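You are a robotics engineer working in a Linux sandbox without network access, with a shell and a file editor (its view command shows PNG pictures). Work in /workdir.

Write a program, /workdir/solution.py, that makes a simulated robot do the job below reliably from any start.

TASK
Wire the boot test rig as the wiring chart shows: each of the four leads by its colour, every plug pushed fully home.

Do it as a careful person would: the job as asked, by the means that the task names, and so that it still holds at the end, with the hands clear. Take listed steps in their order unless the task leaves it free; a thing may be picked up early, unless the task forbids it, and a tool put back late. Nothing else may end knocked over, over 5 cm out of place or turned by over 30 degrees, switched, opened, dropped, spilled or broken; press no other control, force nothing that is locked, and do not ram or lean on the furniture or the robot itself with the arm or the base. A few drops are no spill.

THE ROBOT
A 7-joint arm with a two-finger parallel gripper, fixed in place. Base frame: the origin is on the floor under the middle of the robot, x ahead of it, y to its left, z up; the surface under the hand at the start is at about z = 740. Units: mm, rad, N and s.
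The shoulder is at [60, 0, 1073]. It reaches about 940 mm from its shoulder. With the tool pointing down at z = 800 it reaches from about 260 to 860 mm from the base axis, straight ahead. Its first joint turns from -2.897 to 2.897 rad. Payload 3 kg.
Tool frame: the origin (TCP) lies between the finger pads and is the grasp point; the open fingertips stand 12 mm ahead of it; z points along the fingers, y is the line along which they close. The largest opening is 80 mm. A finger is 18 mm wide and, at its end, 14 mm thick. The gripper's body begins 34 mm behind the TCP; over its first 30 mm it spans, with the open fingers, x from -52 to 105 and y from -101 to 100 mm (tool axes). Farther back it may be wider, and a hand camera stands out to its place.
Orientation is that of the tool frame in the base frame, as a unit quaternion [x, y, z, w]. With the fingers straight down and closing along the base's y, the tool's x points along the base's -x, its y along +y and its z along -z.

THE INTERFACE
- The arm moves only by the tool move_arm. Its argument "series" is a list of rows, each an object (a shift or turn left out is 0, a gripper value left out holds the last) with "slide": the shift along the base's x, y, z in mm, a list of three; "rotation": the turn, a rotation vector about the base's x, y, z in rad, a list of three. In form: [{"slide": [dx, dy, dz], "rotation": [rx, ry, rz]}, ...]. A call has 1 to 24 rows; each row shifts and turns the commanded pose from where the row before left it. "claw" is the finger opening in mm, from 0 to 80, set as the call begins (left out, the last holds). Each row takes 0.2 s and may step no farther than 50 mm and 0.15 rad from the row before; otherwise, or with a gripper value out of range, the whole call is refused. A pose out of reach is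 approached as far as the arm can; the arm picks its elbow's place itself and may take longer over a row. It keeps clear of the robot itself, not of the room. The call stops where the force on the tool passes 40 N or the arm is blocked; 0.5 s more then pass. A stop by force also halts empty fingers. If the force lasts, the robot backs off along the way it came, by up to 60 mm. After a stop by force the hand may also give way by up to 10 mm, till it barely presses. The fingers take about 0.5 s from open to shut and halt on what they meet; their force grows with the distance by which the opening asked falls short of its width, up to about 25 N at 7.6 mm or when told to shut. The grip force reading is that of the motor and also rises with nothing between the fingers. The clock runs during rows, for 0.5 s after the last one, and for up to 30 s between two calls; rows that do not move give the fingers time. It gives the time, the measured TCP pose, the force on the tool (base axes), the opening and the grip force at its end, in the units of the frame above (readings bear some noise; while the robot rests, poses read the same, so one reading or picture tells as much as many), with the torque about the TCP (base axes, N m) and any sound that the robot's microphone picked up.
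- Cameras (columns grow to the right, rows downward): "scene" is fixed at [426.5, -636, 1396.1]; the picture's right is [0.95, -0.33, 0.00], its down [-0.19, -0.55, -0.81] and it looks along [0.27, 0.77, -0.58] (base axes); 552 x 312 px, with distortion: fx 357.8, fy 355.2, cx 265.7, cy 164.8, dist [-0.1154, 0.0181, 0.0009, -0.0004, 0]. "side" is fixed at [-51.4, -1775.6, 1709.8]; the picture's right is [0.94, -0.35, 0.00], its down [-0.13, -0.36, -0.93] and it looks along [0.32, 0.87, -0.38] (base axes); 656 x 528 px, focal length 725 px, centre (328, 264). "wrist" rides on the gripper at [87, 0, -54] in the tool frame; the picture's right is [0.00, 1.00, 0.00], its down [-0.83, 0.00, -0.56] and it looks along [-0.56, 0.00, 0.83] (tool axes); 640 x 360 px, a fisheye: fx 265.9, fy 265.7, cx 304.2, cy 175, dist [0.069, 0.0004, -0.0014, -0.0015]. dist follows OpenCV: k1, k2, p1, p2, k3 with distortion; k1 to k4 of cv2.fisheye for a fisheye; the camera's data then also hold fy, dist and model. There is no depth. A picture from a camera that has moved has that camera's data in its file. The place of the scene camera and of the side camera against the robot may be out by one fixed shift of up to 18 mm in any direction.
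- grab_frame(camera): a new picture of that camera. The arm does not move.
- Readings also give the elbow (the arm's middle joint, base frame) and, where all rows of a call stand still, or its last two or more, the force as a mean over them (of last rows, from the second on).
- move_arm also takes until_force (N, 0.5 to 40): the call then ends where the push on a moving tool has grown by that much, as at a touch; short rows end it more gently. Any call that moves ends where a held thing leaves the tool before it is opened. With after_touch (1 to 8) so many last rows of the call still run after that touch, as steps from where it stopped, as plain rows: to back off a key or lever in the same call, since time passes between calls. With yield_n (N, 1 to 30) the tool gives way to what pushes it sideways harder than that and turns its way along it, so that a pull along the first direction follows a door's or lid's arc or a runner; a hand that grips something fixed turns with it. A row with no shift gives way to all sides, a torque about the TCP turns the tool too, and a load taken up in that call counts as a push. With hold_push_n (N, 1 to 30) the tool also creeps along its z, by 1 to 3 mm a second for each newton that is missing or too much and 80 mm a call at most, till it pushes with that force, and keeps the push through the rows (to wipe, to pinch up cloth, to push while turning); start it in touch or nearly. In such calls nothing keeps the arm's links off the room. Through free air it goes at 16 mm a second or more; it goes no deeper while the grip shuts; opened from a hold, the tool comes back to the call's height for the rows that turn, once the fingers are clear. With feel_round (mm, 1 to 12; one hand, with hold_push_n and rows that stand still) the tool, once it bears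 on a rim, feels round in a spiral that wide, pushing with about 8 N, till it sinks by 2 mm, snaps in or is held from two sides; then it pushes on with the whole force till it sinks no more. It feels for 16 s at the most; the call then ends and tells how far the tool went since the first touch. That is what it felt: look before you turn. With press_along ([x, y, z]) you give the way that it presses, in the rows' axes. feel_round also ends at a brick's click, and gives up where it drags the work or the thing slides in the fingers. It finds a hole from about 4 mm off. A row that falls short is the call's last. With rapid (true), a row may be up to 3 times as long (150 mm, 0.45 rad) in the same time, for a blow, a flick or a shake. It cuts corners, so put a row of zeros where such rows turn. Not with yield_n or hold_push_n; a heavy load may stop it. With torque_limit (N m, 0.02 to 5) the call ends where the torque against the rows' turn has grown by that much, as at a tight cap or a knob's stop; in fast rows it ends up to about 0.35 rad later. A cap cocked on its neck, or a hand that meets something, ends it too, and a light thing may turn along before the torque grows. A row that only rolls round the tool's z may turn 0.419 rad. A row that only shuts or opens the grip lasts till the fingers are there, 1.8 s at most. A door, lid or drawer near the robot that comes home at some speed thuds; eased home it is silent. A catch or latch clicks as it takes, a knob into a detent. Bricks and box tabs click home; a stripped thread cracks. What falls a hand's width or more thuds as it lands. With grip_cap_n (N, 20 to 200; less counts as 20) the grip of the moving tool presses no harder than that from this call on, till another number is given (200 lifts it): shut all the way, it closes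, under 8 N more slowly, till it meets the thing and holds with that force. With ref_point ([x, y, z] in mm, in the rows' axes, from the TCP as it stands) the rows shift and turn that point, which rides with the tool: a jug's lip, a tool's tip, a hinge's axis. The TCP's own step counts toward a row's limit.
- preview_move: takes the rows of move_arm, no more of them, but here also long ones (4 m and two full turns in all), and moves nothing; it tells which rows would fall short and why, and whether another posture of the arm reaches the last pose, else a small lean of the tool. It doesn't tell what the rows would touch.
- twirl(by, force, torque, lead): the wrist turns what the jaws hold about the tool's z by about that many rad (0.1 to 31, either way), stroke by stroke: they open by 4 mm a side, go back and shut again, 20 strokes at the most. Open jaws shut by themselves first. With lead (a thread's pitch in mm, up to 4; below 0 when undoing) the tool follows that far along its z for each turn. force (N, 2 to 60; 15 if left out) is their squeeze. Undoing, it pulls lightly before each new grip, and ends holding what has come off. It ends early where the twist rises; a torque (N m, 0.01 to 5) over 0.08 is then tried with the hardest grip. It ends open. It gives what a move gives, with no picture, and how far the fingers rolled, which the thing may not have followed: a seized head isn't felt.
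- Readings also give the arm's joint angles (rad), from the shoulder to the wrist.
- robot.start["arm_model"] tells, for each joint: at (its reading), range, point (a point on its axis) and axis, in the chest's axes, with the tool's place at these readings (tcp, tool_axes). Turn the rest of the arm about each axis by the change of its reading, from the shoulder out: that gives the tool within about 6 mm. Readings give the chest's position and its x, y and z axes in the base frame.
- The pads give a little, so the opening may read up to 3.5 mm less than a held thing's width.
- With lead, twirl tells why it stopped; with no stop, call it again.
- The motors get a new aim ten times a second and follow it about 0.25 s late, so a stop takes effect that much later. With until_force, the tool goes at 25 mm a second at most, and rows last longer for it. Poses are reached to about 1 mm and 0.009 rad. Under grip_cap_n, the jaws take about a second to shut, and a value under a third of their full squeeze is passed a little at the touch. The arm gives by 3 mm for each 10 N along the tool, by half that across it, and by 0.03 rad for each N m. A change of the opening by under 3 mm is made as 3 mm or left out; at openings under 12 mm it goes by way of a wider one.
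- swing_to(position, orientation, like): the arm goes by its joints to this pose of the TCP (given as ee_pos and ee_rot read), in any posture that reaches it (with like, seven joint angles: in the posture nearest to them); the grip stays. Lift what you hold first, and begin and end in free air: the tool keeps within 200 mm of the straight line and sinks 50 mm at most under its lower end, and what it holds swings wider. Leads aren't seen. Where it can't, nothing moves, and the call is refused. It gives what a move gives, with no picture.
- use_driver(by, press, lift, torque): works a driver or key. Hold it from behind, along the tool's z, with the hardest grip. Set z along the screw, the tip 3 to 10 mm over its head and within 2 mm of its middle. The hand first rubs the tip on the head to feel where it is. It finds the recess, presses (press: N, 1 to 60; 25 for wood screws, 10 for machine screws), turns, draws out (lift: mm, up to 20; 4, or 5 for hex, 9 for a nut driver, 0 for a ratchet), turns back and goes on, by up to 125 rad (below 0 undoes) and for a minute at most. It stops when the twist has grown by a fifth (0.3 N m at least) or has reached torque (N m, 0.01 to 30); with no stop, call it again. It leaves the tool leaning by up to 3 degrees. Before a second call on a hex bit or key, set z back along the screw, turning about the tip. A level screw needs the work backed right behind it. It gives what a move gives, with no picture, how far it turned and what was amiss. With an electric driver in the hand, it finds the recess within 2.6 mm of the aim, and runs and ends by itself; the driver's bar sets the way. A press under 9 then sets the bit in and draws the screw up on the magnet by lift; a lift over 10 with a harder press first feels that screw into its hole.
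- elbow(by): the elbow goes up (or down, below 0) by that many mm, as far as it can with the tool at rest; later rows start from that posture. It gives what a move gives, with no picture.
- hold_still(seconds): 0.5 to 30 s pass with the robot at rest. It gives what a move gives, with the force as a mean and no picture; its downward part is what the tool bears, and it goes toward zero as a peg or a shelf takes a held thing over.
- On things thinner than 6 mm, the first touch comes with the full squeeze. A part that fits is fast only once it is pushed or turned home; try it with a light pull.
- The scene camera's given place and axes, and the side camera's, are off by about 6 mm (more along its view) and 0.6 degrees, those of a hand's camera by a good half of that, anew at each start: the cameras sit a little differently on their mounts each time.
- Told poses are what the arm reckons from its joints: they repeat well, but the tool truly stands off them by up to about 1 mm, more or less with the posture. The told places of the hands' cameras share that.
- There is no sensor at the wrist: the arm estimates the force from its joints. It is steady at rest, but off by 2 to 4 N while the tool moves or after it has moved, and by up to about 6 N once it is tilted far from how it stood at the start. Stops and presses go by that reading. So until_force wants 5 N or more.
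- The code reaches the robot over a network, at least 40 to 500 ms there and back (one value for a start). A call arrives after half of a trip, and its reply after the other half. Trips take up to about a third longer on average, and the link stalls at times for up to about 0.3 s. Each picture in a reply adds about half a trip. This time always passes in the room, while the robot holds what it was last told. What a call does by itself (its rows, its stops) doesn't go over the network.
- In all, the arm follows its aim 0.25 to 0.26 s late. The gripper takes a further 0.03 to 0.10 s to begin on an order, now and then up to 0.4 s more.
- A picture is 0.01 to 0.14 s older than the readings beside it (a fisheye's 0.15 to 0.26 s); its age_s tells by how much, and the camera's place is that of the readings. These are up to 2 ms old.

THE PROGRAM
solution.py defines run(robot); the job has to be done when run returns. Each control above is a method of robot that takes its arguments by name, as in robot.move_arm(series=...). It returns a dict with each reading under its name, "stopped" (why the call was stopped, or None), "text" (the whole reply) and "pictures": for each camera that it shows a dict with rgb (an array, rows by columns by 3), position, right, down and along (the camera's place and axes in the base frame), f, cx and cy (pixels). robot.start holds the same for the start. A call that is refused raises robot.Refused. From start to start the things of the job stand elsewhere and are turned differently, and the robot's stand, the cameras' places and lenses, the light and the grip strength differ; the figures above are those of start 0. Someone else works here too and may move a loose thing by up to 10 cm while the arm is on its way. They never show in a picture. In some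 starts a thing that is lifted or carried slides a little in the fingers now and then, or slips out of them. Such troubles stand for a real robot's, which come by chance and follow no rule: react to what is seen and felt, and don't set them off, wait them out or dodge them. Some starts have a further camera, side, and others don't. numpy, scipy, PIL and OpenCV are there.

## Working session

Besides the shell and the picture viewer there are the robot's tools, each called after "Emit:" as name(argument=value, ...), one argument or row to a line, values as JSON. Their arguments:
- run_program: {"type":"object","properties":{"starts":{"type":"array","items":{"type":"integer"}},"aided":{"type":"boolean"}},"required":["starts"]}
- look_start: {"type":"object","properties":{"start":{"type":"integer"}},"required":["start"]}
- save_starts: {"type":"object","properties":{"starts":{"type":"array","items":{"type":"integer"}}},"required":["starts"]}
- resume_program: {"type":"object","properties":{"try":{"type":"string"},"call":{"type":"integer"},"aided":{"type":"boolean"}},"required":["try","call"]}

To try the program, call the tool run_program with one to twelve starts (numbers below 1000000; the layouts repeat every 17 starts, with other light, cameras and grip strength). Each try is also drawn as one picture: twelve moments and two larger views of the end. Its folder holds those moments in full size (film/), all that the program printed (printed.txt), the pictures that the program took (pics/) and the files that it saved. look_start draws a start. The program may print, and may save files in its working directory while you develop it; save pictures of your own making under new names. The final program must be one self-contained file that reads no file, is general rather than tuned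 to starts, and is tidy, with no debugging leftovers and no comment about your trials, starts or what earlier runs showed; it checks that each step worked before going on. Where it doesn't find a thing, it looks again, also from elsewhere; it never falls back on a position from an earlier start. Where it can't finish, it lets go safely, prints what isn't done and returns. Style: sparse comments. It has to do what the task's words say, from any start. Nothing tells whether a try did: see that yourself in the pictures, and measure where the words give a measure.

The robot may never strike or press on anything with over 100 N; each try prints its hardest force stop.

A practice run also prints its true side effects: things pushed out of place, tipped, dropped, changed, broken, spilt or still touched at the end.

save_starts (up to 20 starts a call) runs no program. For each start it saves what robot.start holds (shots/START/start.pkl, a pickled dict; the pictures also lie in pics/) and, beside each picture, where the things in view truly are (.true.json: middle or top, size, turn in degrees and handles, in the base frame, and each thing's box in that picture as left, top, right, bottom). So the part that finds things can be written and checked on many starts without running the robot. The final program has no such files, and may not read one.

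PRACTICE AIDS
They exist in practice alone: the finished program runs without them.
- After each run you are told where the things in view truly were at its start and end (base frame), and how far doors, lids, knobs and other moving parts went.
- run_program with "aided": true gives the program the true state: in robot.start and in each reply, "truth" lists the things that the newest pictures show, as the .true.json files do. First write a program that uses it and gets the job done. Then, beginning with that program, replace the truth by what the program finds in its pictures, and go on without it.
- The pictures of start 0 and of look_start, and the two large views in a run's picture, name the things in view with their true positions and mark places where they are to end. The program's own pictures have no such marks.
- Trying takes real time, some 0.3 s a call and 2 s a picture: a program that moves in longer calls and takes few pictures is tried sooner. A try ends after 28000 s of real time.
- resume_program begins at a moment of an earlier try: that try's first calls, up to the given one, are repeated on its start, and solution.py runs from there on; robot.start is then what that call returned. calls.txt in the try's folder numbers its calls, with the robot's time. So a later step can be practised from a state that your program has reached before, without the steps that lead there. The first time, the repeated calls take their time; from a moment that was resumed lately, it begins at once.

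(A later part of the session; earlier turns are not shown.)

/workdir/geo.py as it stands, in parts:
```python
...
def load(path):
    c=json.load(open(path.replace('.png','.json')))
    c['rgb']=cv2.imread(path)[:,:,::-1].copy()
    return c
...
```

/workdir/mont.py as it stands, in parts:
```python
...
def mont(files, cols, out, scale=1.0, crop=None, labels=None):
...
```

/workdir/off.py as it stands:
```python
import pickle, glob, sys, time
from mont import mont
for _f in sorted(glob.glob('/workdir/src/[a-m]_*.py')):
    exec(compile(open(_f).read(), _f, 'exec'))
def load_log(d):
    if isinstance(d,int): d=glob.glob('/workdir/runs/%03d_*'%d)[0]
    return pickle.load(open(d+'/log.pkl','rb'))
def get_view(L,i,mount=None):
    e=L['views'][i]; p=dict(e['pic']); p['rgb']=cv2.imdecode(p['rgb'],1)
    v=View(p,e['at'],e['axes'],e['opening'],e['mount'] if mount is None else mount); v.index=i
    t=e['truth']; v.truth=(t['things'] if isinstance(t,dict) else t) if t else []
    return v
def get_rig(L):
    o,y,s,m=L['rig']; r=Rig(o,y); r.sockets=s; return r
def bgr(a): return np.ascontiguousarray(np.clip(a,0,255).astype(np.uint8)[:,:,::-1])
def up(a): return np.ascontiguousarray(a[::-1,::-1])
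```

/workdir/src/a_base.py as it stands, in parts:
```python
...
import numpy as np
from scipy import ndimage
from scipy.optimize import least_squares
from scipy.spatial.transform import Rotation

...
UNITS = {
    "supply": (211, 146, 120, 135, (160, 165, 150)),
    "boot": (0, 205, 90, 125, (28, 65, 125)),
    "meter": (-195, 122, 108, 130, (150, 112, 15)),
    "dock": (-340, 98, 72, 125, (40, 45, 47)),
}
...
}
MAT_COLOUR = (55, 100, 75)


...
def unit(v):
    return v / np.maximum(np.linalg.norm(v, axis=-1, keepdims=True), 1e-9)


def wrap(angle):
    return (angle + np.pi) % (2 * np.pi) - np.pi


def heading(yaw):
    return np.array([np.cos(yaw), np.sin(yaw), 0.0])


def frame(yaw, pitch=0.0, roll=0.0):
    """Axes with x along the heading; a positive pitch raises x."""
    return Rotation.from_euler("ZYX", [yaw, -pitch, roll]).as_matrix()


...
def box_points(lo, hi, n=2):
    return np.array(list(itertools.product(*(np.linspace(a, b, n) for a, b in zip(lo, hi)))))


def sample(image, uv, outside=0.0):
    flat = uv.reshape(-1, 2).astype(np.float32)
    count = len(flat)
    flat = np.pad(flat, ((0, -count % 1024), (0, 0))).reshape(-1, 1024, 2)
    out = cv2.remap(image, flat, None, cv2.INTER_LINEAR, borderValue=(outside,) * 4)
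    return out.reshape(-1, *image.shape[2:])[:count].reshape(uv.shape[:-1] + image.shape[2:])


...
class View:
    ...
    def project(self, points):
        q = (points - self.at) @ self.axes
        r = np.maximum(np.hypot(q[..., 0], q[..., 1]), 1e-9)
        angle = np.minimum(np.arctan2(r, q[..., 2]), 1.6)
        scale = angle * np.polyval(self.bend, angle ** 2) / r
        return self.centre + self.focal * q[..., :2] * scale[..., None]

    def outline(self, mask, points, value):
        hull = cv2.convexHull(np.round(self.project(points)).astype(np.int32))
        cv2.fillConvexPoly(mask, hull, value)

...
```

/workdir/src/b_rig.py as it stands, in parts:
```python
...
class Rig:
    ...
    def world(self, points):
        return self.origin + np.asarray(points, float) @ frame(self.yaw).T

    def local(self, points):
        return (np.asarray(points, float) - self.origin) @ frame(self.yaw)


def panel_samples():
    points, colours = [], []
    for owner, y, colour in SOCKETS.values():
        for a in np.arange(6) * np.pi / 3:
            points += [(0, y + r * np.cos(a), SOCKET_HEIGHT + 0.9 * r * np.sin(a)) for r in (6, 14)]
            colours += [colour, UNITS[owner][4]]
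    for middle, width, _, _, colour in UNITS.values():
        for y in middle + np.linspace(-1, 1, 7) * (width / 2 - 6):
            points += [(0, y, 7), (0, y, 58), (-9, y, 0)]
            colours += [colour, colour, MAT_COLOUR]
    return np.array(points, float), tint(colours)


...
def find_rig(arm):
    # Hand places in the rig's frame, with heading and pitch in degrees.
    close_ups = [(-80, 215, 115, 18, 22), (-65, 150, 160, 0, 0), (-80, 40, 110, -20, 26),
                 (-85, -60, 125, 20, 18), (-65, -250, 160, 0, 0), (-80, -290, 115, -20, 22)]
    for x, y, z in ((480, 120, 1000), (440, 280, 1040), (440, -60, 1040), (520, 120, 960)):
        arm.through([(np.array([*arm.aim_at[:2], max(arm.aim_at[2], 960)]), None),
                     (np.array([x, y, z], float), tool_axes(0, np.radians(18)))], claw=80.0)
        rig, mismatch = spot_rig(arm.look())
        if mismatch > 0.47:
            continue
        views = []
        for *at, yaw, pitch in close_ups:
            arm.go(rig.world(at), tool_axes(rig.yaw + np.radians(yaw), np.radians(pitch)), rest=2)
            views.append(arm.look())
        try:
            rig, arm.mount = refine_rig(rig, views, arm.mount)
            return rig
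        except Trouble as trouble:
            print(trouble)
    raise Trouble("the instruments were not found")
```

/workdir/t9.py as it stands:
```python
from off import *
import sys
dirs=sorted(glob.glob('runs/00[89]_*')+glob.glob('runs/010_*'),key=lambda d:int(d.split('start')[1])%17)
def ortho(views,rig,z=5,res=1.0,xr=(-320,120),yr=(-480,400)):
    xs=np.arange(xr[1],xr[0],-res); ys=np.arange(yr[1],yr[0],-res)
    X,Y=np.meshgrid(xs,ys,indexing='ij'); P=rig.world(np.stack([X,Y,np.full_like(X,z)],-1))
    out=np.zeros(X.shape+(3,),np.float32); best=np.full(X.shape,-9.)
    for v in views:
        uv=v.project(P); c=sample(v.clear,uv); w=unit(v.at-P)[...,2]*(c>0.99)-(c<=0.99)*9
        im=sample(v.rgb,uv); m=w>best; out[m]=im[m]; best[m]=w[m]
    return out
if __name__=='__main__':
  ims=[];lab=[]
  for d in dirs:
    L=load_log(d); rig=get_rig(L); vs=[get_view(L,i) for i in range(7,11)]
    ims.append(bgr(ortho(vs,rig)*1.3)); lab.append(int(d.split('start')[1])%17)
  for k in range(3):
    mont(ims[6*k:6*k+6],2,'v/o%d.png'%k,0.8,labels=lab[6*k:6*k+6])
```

View /workdir/v/o0.png

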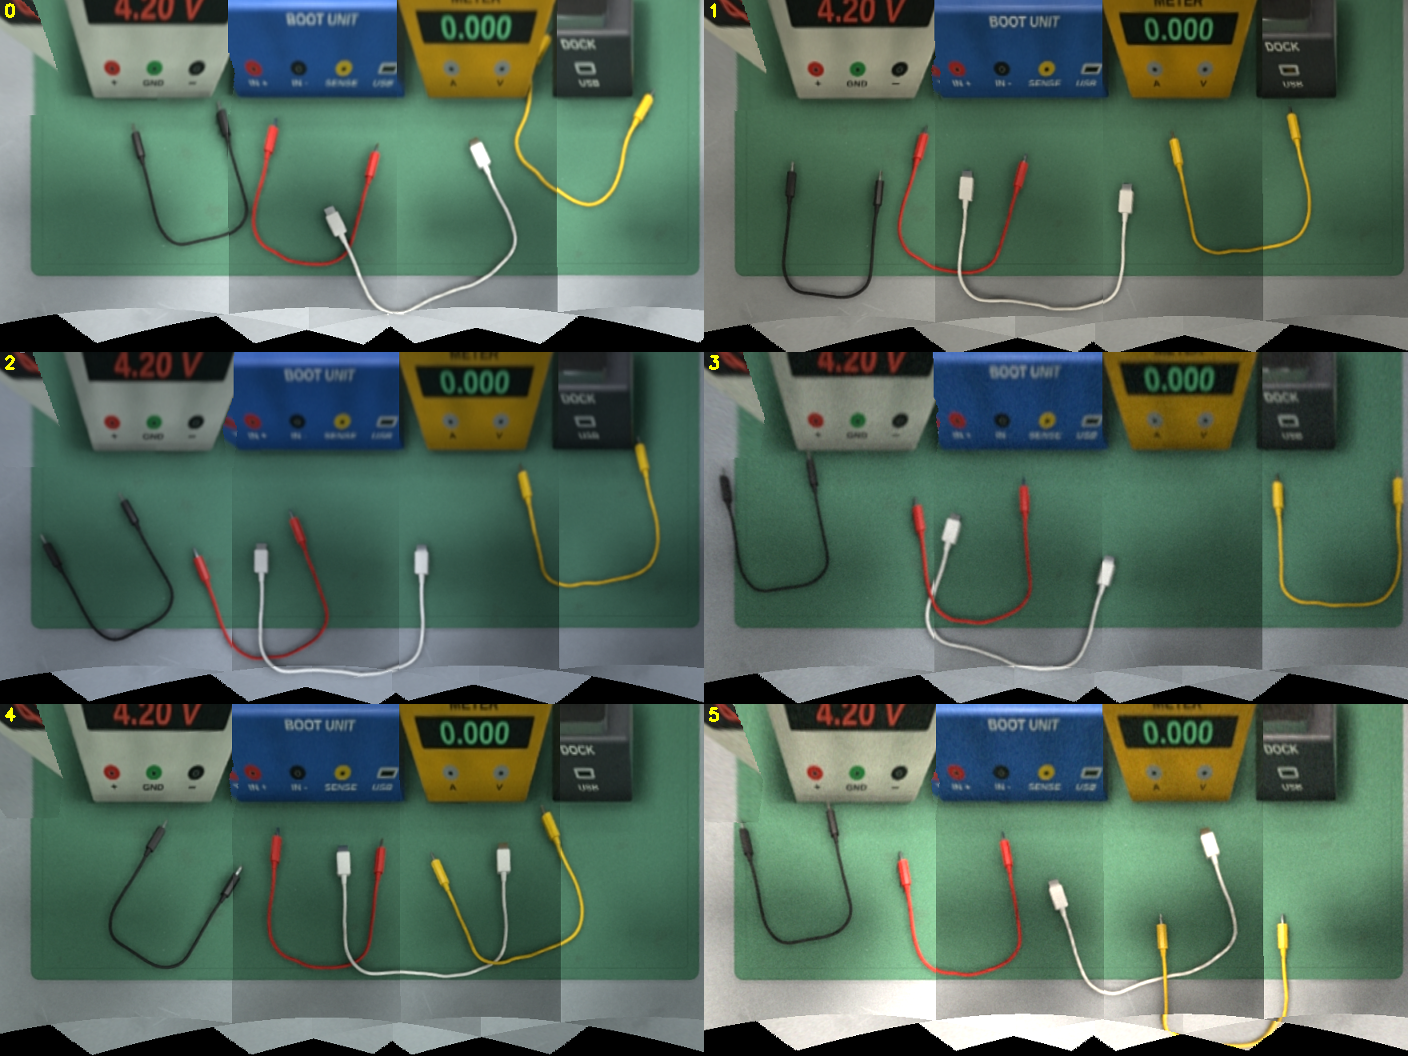

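View /workdir/v/o1.png

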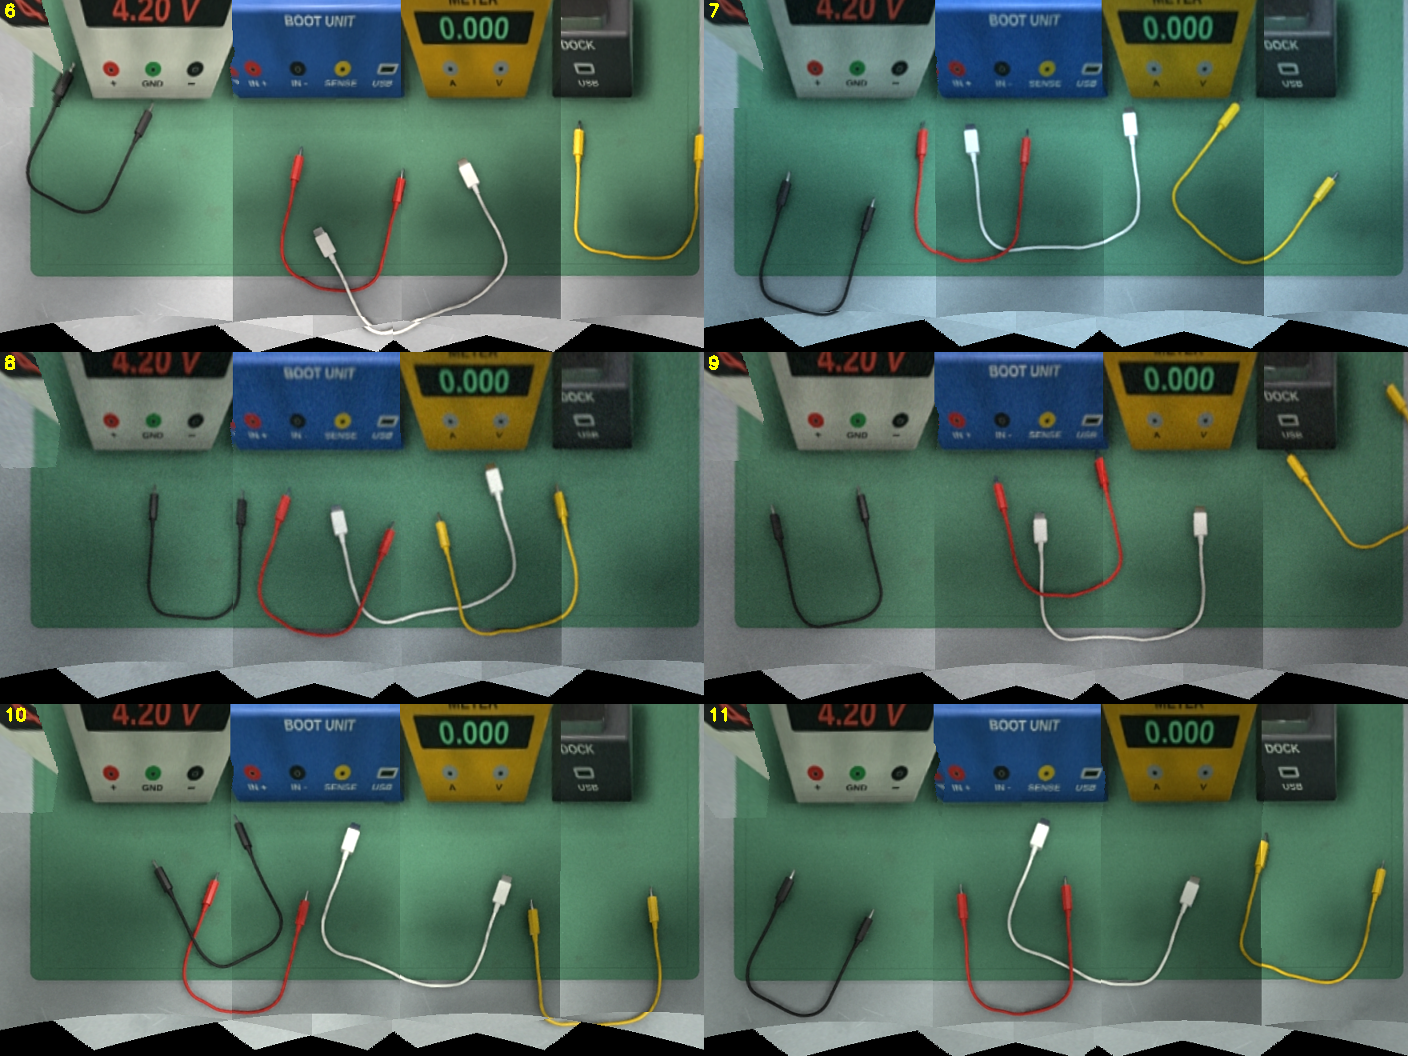

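View /workdir/v/o2.png

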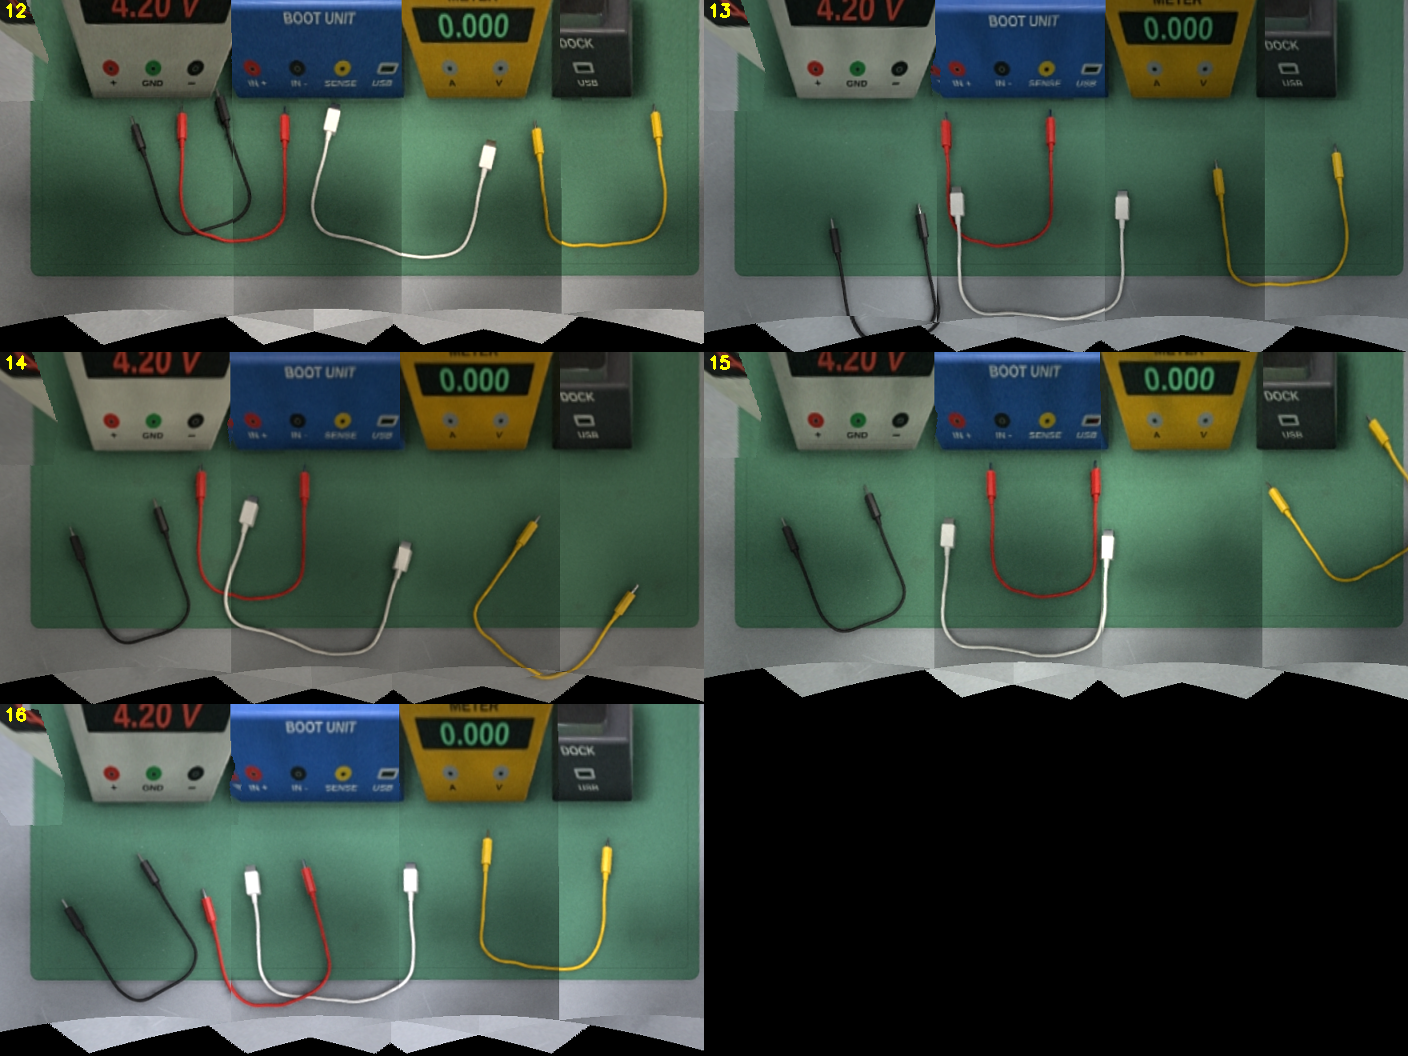

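```bash
cd /workdir && cat > t10.py <<'E'
from t9 import *
import collections
S=collections.defaultdict(list)
for d in dirs:
    L=load_log(d); rig=get_rig(L)
    row={}
    for i in range(7,11):
        v=get_view(L,i)
        I=ortho([v],rig); B=cv2.medianBlur(I.astype(np.uint8),41).astype(np.float32)
        for t in v.truth:
            if 'plug' in t['name']:
                p=rig.local(t['centre']); r,c=int(round(120-p[0])),int(round(400-p[1]))
                if p[0]<-30 and abs(p[1]-rig.local(v.at)[1])<110 and 0<c<875:
                    S[t['name']].append(np.r_[I[r-1:r+2,c-1:c+2].mean((0,1)),B[r,c]])
        c=int(400-rig.local(v.at)[1])
        S['table'].append(np.r_[np.median(I[120+230:120+236,c-40:c+40],(0,1)),np.median(I[120+212:120+218,c-40:c+40],(0,1))])
    print(d[-8:],rig.origin.round(0),S['table'][-2].round(0),S['white plug'][-1].round(0),S['black plug'][-1].round(0))
for k,a in S.items():
    a=np.array(a); r=(a[:,:3]+4)/(a[:,3:]+4)
    print(k,len(a),np.median(a,0).round(0),np.percentile(r,[5,50,95],axis=0).round(2).tolist())
print(v.truth[:3])
E
python3 t10.py
```

```text
8_start0 [781. 155. 743.] [102. 107. 109.  50.  76.  62.] [151. 154. 149.  44.  68.  56.] [ 43.  44.  43.  67. 100.  82.]
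_start18 [731. 255. 742.] [91. 91. 87. 47. 72. 53.] [158. 153. 140.  47.  70.  53.] [57. 55. 52. 49. 68. 52.]
_start19 [730. 255. 742.] [75. 81. 87. 39. 62. 53.] [133. 137. 140.  39.  63.  55.] [34. 36. 39. 42. 68. 59.]
_start20 [730. 205. 742.] [86. 89. 90. 43. 67. 53.] [167. 167. 161.  55.  83.  69.] [36. 39. 37. 44. 69. 56.]
8_start4 [730. 255. 742.] [77. 83. 83. 37. 59. 47.] [156. 161. 155.  46.  73.  60.] [60. 63. 62. 54. 81. 66.]
_start22 [730. 205. 742.] [113. 112. 109.  59.  86.  66.] [191. 182. 169.  65.  92.  72.] [60. 63. 62. 54. 81. 66.]
_start23 [781. 155. 743.] [83. 79. 79. 50. 74. 59.] [153. 150. 143.  44.  68.  54.] [ 59.  57.  56.  71. 101.  81.]
_start24 [730. 254. 741.] [ 81. 100. 110.  42.  78.  68.] [181. 209. 218.  55. 101.  88.] [37. 45. 48. 35. 64. 56.]
_start25 [730. 255. 742.] [86. 49. 49. 44. 72. 58.] [169. 175. 170.  52.  83.  69.] [50. 52. 52. 47. 73. 60.]
_start26 [730. 256. 742.] [86. 89. 90. 45. 70. 56.] [163. 161. 157.  49.  75.  61.] [56. 56. 55. 51. 77. 62.]
_start27 [780. 155. 741.] [ 94. 100.  98.  49.  78.  60.] [213. 215. 203.  66. 103.  81.] [51. 52. 50. 49. 74. 58.]
_start28 [731. 203. 742.] [93. 99. 97. 49. 79. 61.] [197. 203. 192.  60.  94.  74.] [37. 38. 37. 36. 57. 44.]
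_start12 [730. 255. 742.] [73. 74. 72. 37. 56. 42.] [209. 198. 187.  62.  88.  69.] [44. 43. 40. 49. 71. 55.]
_start30 [781. 155. 742.] [77. 81. 82. 39. 63. 50.] [145. 145. 139.  51.  64.  51.] [54. 54. 54. 51. 75. 63.]
_start31 [730. 155. 742.] [68. 68. 65. 35. 54. 40.] [137. 130. 119.  44.  64.  49.] [45. 43. 40. 40. 57. 44.]
_start32 [730. 255. 742.] [81. 85. 84. 42. 67. 52.] [184. 184. 172.  69.  96.  76.] [54. 55. 52. 55. 83. 65.]
_start33 [730. 255. 741.] [ 96.  97. 103.  53.  79.  67.] [200. 198. 200.  64.  97.  83.] [60. 61. 63. 53. 78. 67.]
table 68 [88. 91. 92. 45. 72. 57.] [[1.68, 1.14, 1.39], [1.85, 1.26, 1.57], [2.01, 1.38, 1.72]]
white plug 37 [169. 171. 165.  53.  82.  68.] [[2.68, 1.96, 2.28], [3.12, 2.08, 2.44], [3.24, 2.19, 2.56]]
red plug 35 [155.  50.  47.  56.  75.  62.] [[2.31, 0.53, 0.6], [2.62, 0.7, 0.78], [2.85, 0.81, 0.94]]
black plug 28 [43. 43. 41. 48. 70. 57.] [[0.74, 0.49, 0.6], [0.96, 0.65, 0.79], [1.13, 0.79, 0.95]]
yellow plug 29 [175. 141.  35.  55.  84.  59.] [[2.05, 1.41, 0.39], [3.04, 1.66, 0.68], [3.23, 1.81, 1.01]]
[{'name': 'red lead', 'centre': [520.0, 308.0, 745.0], 'corners': [[572.0, 389.0, 747.0], [478.0, 349.0, 744.0], [506.0, 249.0, 746.0], [608.0, 264.0, 747.0]], 'top_z': 747.0}, {'name': 'red plug', 'centre': [595.0, 395.0, 747.0], 'size': [11.0, 11.0, 53.0], 'yaw': -75.0, 'tilt': 90, 'foot_top_z': [742.0, 753.0]}, {'name': 'red plug', 'centre': [631.0, 270.0, 747.0], 'size': [11.0, 11.0, 53.0], 'yaw': -74.0, 'tilt': 90, 'foot_top_z': [742.0, 753.0]}]
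```

View /workdir/start0/pics/000_side.png

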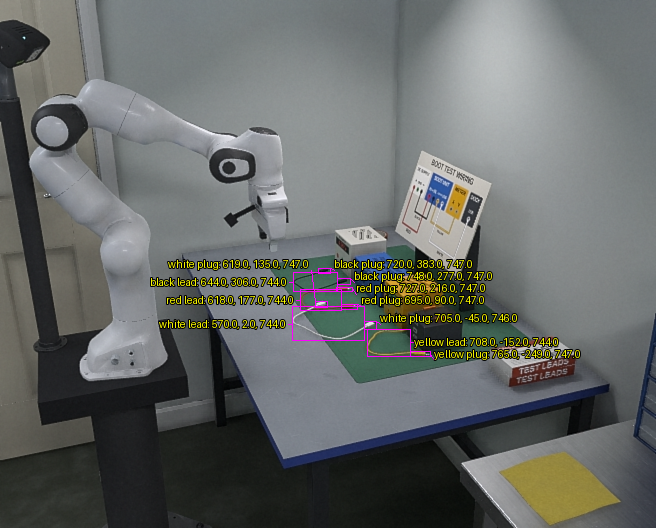

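```bash
cd /workdir && cat > t11.py <<'E'
from t9 import *
ims=[];lab=[]
for s in (0,1,3,5,10,14):
    st=pickle.load(open('shots/%d/start.pkl'%s,'rb')); L=load_log(dirs[s]); rig=get_rig(L)
    p=st['pictures']['scene']
    xs=np.arange(300,-600,-3.); ys=np.arange(800,-900,-3.)
    X,Y=np.meshgrid(xs,ys,indexing='ij'); P=rig.world(np.stack([X,Y,0*X-2],-1))
    R=np.array([p['right'],p['down'],p['along']]); q=(P-p['position'])@R.T
    K=np.array([[p['f'],0,p['cx']],[0,p.get('fy',p['f']),p['cy']],[0,0,1]])
    uv=cv2.projectPoints(q.reshape(-1,3),np.zeros(3),np.zeros(3),K,np.array(p.get('dist',[0]*5),float))[0].reshape(X.shape+(2,))
    im=bgr(sample(p['rgb'].astype(np.float32),uv)*1.2)
    for x in (-300,-400,-500): cv2.line(im,(0,int((300-x)/3)),(30,int((300-x)/3)),(0,0,255),1);cv2.line(im,(250,int((300-x)/3)),(280,int((300-x)/3)),(0,0,255),1)
    for y in (500,-600): cv2.line(im,(int((800-y)/3),100),(int((800-y)/3),130),(0,0,255),1)
    ims.append(im); lab.append('%d %s'%(s,rig.origin[:2].round(0)))
mont(ims,2,'v/a.png',labels=lab)
E
python3 t11.py
```

```text
(no output)
```

View /workdir/v/a.png

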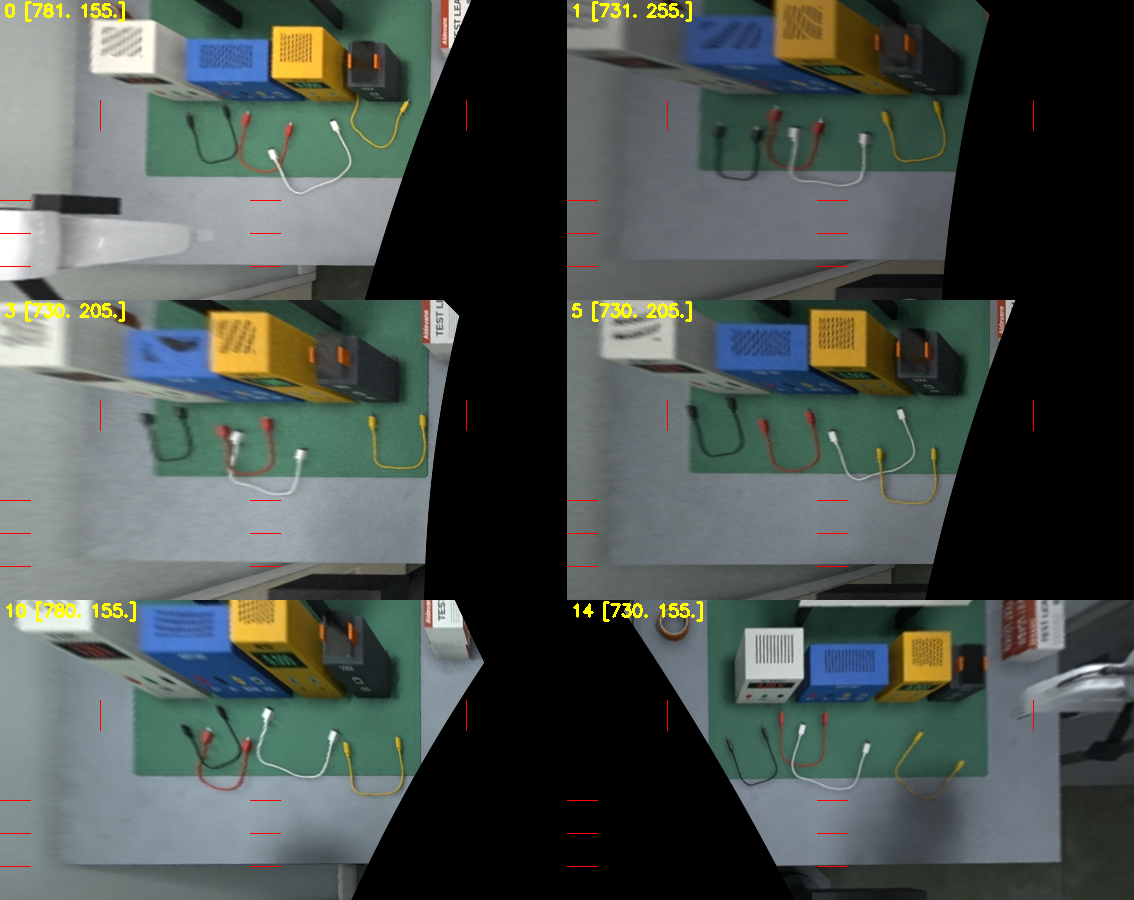

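```bash
cd /workdir && python3 - <<'E'
import re
s=open('src/a_base.py').read()
s=s.replace("from scipy import ndimage\nfrom scipy.optimize import least_squares\n","from scipy import ndimage, sparse\nfrom scipy.optimize import least_squares\nfrom scipy.sparse.csgraph import dijkstra\n")
s=s.replace('MAT_COLOUR = (55, 100, 75)\n','''MAT_COLOUR = (53, 82, 66)
TABLE_COLOUR = (98, 103, 104)
LEAD_COLOURS = {"red": (145, 55, 50), "black": (48, 50, 49), "yellow": (165, 135, 42), "white": (168, 171, 163)}
# The plugs' bodies: length, width, and how far the metal stands out ahead.
PLUGS = {"red": (30, 10.5, 11), "black": (30, 10.5, 11), "yellow": (30, 10.5, 11), "white": (27, 16, 9)}
''')
open('src/a_base.py','w').write(s)
s=open('src/b_rig.py').read()
s=s.replace("MAT_COLOUR]","np.multiply(MAT_COLOUR, 1.15)]")
s=s.replace('''        return (np.asarray(points, float) - self.origin) @ frame(self.yaw)
''','''        return (np.asarray(points, float) - self.origin) @ frame(self.yaw)

    def housings(self, margin):
        """The lowest and highest corner of each instrument, in the rig's frame."""
        return [(np.array([0, y - width / 2, 0]) - margin, np.array([depth, y + width / 2, height]) + margin)
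                for y, width, height, depth, _ in UNITS.values()]
''')
s=s.replace('''    close_ups = [(-80, 215, 115, 18, 22), (-65, 150, 160, 0, 0), (-80, 40, 110, -20, 26),
                 (-85, -60, 125, 20, 18), (-65, -250, 160, 0, 0), (-80, -290, 115, -20, 22)]''','''    close_ups = [(-95, 250, 120, -10, 20), (-80, 215, 115, 18, 22), (-65, 150, 160, 0, 0), (-80, 40, 110, -20, 26),
                 (-85, -60, 125, 20, 18), (-65, -250, 160, 0, 0), (-80, -290, 115, -20, 22), (-90, -370, 120, 15, 20)]''')
open('src/b_rig.py','w').write(s)
E
cat > src/c_see.py <<'E'
class Plug:
    """A loose plug: the middle of its body and its heading, in the rig's frame."""

    def __init__(self, colour, at, yaw, score):
        self.colour, self.at, self.yaw, self.score = colour, np.asarray(at, float), yaw, score


def greenness(rgb):
    c = np.log(np.asarray(rgb, np.float32) + 4)
    return c[..., 1] - (c[..., 0] + c[..., 2]) / 2


def blur(image, sigma):
    return cv2.GaussianBlur(image, (0, 0), sigma)


def lead_cover(image, valid, step):
    """How much of each cell of a top view is covered by each lead's colour, and where the mat is."""
    filler = blur(image * valid[..., None], 12 / step) / (blur(valid, 12 / step)[..., None] + 1e-6)
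    filled = np.where(valid[..., None] > 0, image, filler)
    ground = cv2.medianBlur(np.clip(filled, 0, 255).astype(np.uint8), int(22 / step) * 2 + 1).astype(np.float32)
    mat = np.clip((greenness(ground) - 0.07) / 0.2, 0, 1)[..., None]
    expected = mat * np.float32(MAT_COLOUR) + (1 - mat) * np.float32(TABLE_COLOUR)
    change = blur(filled, 0.6 / step) / blur((ground + 1) / expected, 3 / step) - expected
    paints = [np.float32(c) for c in (*LEAD_COLOURS.values(), MAT_COLOUR)] + [0.7 * expected]
    amounts, misses = [], []
    for paint in paints:
        way = paint - expected
        amount = np.clip((change * way).sum(-1) / ((way ** 2).sum(-1) + 1), 0, 1.4)
        amounts.append(np.minimum(amount, 1))
        misses.append(np.linalg.norm(change - amount[..., None] * way, axis=-1))
    misses = np.array(misses)
    odds = np.exp((misses.min(0) - misses) / 2)
    return (np.array(amounts) * odds / odds.sum(0))[:len(LEAD_COLOURS)], mat[..., 0]


class TopView:
    """What some views show of a part of the table, as a grid in the rig's frame."""

    def __init__(self, rig, views, lo, hi, step, height=4.0):
        self.lo, self.step = np.asarray(lo, float), step
        x, y = np.meshgrid(*(np.arange(a, b, step) for a, b in zip(lo, hi)), indexing="ij")
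        self.xy = np.stack([x, y], -1)
        points = rig.world(np.stack([x, y, np.full_like(x, height)], -1))
        total, mat = np.full((2, *x.shape), 1e-12, np.float32)
        cover = np.zeros((len(LEAD_COLOURS), *x.shape), np.float32)
        for view in views:
            clear = view.clear.copy()
            for box in rig.housings(1.5):
                view.outline(clear, rig.world(box_points(*box, 5)), 0)
            uv, sight = view.project(points), view.at - points
            valid = ((sample(clear, uv) > 0.99) & (unit(sight)[..., 2] > 0.55)).astype(np.float32)
            if not valid.any():
                continue
            part = ndimage.find_objects(valid.astype(int))[0]
            shades, green = lead_cover(sample(view.rgb, uv[part]), valid[part], step)
            inset = np.minimum(ndimage.distance_transform_edt(valid[part]) * step / 15, 1)
            weight = inset * (100 * sight[part][..., 2] / (sight[part] ** 2).sum(-1)) ** 6
            cover[(..., *part)] += shades * weight
            mat[part] += green * weight
            total[part] += weight
        self.seen = total > 1e-9
        self.mat = mat / total
        self.cover = dict(zip(LEAD_COLOURS, cover / total))

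    def read(self, layer, xy, outside=0.0):
        return sample(layer.astype(np.float32), ((xy[..., :2] - self.lo) / self.step)[..., ::-1], outside)

    def plug_fit(self, colour, at, yaw):
        """Near 1 where a plug of that colour lies so; both arguments may be arrays."""
        length, width, _ = PLUGS[colour]
        front, side = length / 2, width / 2
        zones = [(1.0, (1.5 - front, 1.5 - side), (front - 1.5, side - 1.5)),
                 (0.3, (-front - 26, -0.7), (-front - 2, 0.7)),
                 (-0.3, (front + 13, -1.5), (front + 22, 1.5))]
        for s in (1, -1):
            zones += [(-0.3, (-front, s * (side + 1.5)), (front, s * (side + 4))),
                      (-0.1, (front + 1.5, s * 3.5), (front + 6, s * side)),
                      (-0.1, (-front - 8, s * (side - 0.5)), (-front - 2, s * (side + 1)))]
        c, s = np.cos(yaw)[..., None], np.sin(yaw)[..., None]
        score = 0
        for weight, lo, hi in zones:
            u, v = np.array(list(itertools.product(np.linspace(lo[0], hi[0], 8), np.linspace(lo[1], hi[1], 4)))).T
            xy = at[..., None, :] + np.stack([c * u - s * v, s * u + c * v], -1)
            score = score + weight * self.read(self.cover[colour], xy).mean(-1)
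        return score / 1.3

    def plugs(self, colour):
        """The plugs of one colour, the surest first."""
        thick = blur(self.cover[colour], PLUGS[colour][1] / 3 / self.step)
        peaks = (thick == ndimage.maximum_filter(thick, int(9 / self.step))) & (thick > 0.4)
        found = []
        for at in self.xy[peaks][np.argsort(-thick[peaks])[:12]]:
            poses = np.array([(*(at + d * heading(yaw)[:2]), yaw)
                              for yaw in np.radians(np.arange(-180, 180, 10)) for d in range(-12, 13, 4)])
            for size in (2.0, 2.0, 1.0, 1.0, 0.5, 0.25, 0.0):
                scores = self.plug_fit(colour, poses[:, :2], poses[:, 2])
                best = poses[scores.argmax()]
                poses = best + box_points((-1, -1, -0.04), (1, 1, 0.04), 5) * size
            found.append(Plug(colour, best[:2], wrap(best[2]), scores.max()))
        kept = []
        for plug in sorted(found, key=lambda p: -p.score):
            if plug.score > 0.5 and all(np.linalg.norm(plug.at - k.at) > 18 for k in kept):
                kept.append(plug)
        return kept
E
cat > t12.py <<'E'
from t9 import *
def paint(T):
    im=np.zeros(T.seen.shape+(3,),np.float32)+np.where(T.seen,40+30*T.mat,0)[...,None]
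    for k,c in dict(red=(255,0,0),black=(0,120,255),yellow=(255,220,0),white=(255,255,255)).items():
        a=T.cover[k][...,None]; im=im*(1-a)+a*np.float32(c)
    return im
def px(T,xy): 
    r=(np.asarray(xy)[:2]-T.lo)/T.step; return int(round(r[1])),int(round(r[0]))
def truth_plugs(L,rig,idx):
    P={}
    for i in idx:
        for t in get_view(L,i).truth:
            if 'plug' in t['name']: P[tuple(t['centre'])]=(t['name'].split()[0],rig.local(t['centre'])[:2],np.radians(t['yaw']+90))
    return list(P.values())
if __name__=='__main__':
  ims=[];lab=[];E=[]
  for n,d in enumerate(dirs):
    L=load_log(d); rig=get_rig(L); vs=[get_view(L,i) for i in range(7,11)]
    t0=time.time(); T=TopView(rig,vs,(-320,-600),(110,440),1.0); t1=time.time()
    im=np.ascontiguousarray(paint(T)); tp=truth_plugs(L,rig,range(7,11)); s=''
    for c in LEAD_COLOURS:
        P=T.plugs(c); s+=' '+c[0]+str([round(float(p.score),2) for p in P])
        for p in P:
            cv2.arrowedLine(im,px(T,p.at),px(T,p.at+35*heading(p.yaw)[:2]),(0,255,0),1)
            m=min([q for q in tp if q[0]==c],key=lambda q:np.linalg.norm(q[1]-p.at)); e=(p.at-m[1])@frame(m[2])[:2,:2]
            E.append((n,c,*e,np.degrees(wrap(p.yaw-m[2]))))
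            if np.abs(e).max()>4 or abs(E[-1][-1])>6: s+='!'+str(np.round(E[-1][2:],1))
    print(n,'%.1f %.1f'%(t1-t0,time.time()-t1),s)
    ims.append(bgr(up(im))); lab.append(n)
  for c in LEAD_COLOURS:
    a=np.array([e[2:] for e in E if e[1]==c]); print(c,np.median(a,0).round(2),np.percentile(np.abs(a-np.median(a,0)),90,axis=0).round(2))
  for k in range(2): mont(ims[9*k:9*k+9],2,'v/o%d.png'%k,0.65,labels=lab[9*k:9*k+9])
E
python3 t12.py
```

```text
0 1.3 0.3  r[0.78, 0.77] b[] y[0.78] w[0.87, 0.81]
1 1.1 0.5  r[0.87, 0.77] b[0.59, 0.58, 0.54]![-135.8   49.8  -92.6]![-130.8  -24.3   82. ]![-131.8   21.8  -82.6] y[0.87, 0.85] w[0.86, 0.85]
2 1.1 0.5  r[0.85, 0.78, 0.5]![-22.    1.8 173.6] b[] y[0.83, 0.81] w[0.79, 0.79]
3 0.9 0.4  r[0.81, 0.78] b[0.58] y[0.74, 0.56] w[0.79, 0.76]
4 1.0 0.4  r[0.81, 0.8] b[0.6] y[0.85, 0.83] w[0.9, 0.9]
5 1.2 0.4  r[0.79, 0.71] b[] y[0.83, 0.69] w[0.79, 0.77]![ 4.1  0.1 -1.6]
6 1.3 0.5  r[0.87, 0.8] b[] y[0.76, 0.68] w[0.9, 0.82]
7 1.2 0.7  r[0.77, 0.72] b[0.59, 0.52, 0.52, 0.52]![-131.1  -25.3   83.3]![-135.5   29.3  -90.4]![-114.8    4.2  170.7] y[0.85, 0.83] w[0.83, 0.8]![4.6 0.6 0.6]
8 1.2 0.5  r[0.81, 0.74] b[] y[0.78, 0.78] w[0.88, 0.87]
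9 0.9 0.4  r[0.85, 0.83] b[] y[0.82, 0.52] w[0.89, 0.88]
10 0.9 0.4  r[0.9, 0.76] b[] y[0.89, 0.85] w[0.89, 0.88]
11 1.2 0.5  r[0.84, 0.8] b[0.61, 0.54, 0.54, 0.52]![-133.4  -41.2   89. ]![-111.     2.6  172.1] y[0.87, 0.82] w[0.91, 0.9]![5.  0.1 1.6]
12 1.0 0.4  r[0.87, 0.85] b[] y[0.83, 0.78] w[0.91, 0.89]
13 1.0 0.5  r[0.83, 0.77] b[0.61, 0.55]![-112.5   -7.3 -162.6]![-63.1   2.4   4.6] y[0.88, 0.86] w[0.84, 0.82]
14 1.0 0.5  r[0.86, 0.84] b[0.59, 0.57]![-135.4  -26.9   86.1]![-136.2   47.4  -92.4] y[0.88, 0.88] w[0.86, 0.84]
15 0.9 0.4  r[0.8, 0.72] b[] y[0.8, 0.77] w[0.78, 0.77]
16 1.0 0.6  r[0.9, 0.87] b[0.58, 0.57]![-134.2  -28.1   87. ]![-135.5  -55.5  -93.6] y[0.81, 0.81] w[0.81, 0.74]
red [ 0.57  0.22 -0.01] [1.69 1.28 1.6 ]
black [-1.3085e+02 -1.0000e-02  2.9000e-01] [131.71  47.89 164.37]
yellow [ 0.49 -0.57 -0.28] [1.81 1.63 1.55]
white [2.88 0.14 0.42] [1.15 1.32 1.99]
```

View /workdir/v/o0.png

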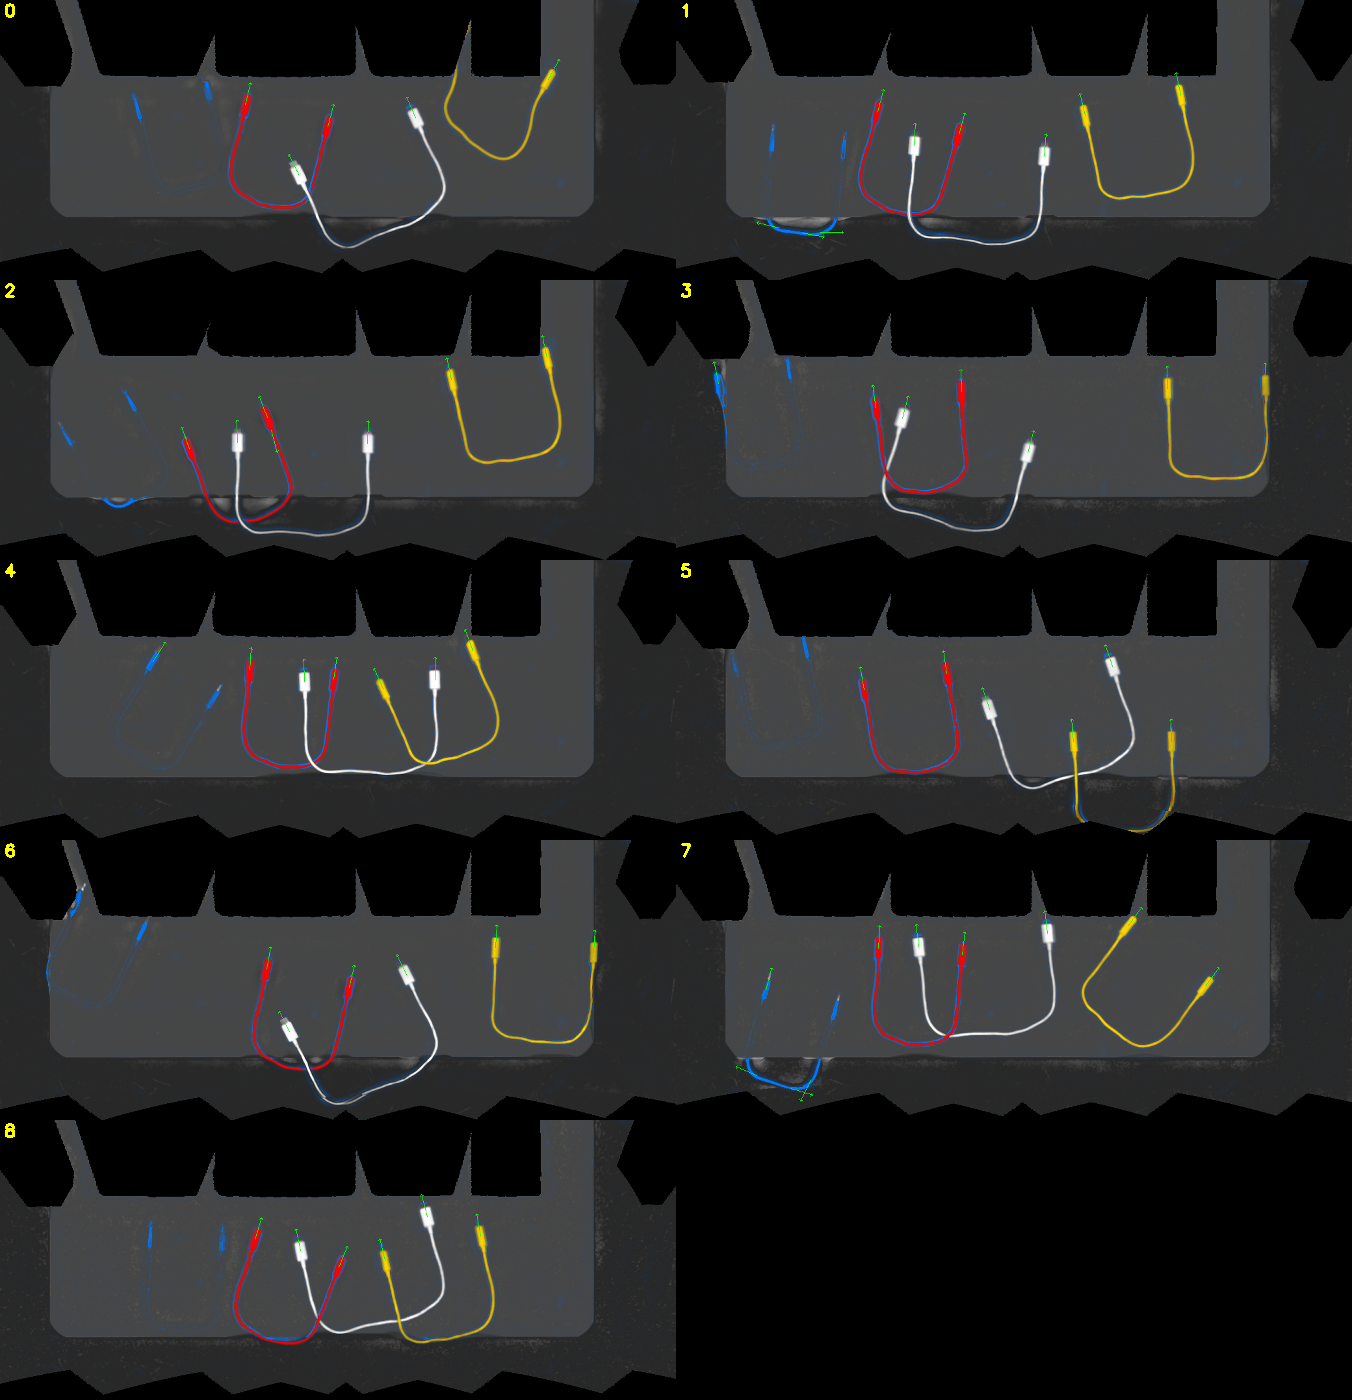

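```bash
cd /workdir && cat > t13.py <<'E'
from t12 import *
ims=[]
for n in (0,2,3,7,8,13):
    L=load_log(dirs[n]); rig=get_rig(L); vs=[get_view(L,i) for i in range(10,11)]
    I=ortho(vs,rig,xr=(-290,10),yr=(100,400)); B=cv2.medianBlur(I.astype(np.uint8),45).astype(np.float32)
    A=blur(I,.6)/B*np.float32(MAT_COLOUR); m=(greenness(B)>.28)&(A[...,1]<58)&(A[...,0]<70); m[:30]=0
    print(n,m.sum(),np.percentile(A[m],[10,50,90],axis=0).round(0).tolist(), 'noise',(A[200:220,:20].std((0,1))).round(1))
    ims.append(bgr(I*1.8))
mont(ims,3,'v/a.png',1.5)
E
python3 t13.py
```

```text
0 2285 [[24.0, 31.0, 28.0], [32.0, 42.0, 37.0], [42.0, 55.0, 47.0]] noise [0.4 0.6 0.4]
2 2285 [[25.0, 32.0, 29.0], [32.0, 40.0, 37.0], [40.0, 54.0, 46.0]] noise [0.5 0.7 0.6]
3 2076 [[26.0, 34.0, 30.0], [33.0, 43.0, 38.0], [43.0, 55.0, 46.0]] noise [0.8 1.3 1. ]
7 1917 [[26.0, 33.0, 31.0], [35.0, 44.0, 39.0], [55.0, 56.0, 50.0]] noise [0.9 1.  0.7]
8 1923 [[23.0, 31.0, 27.0], [31.0, 40.0, 35.0], [40.0, 54.0, 46.0]] noise [1.2 1.7 1.3]
13 1123 [[22.0, 28.0, 25.0], [33.0, 40.0, 36.0], [47.0, 54.0, 47.0]] noise [0.6 1.  0.8]/workdir/t13.py:6: RuntimeWarning: divide by zero encountered in divide
  A=blur(I,.6)/B*np.float32(MAT_COLOUR); m=(greenness(B)>.28)&(A[...,1]<58)&(A[...,0]<70); m[:30]=0
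/workdir/t13.py:6: RuntimeWarning: invalid value encountered in divide
  A=blur(I,.6)/B*np.float32(MAT_COLOUR); m=(greenness(B)>.28)&(A[...,1]<58)&(A[...,0]<70); m[:30]=0
```

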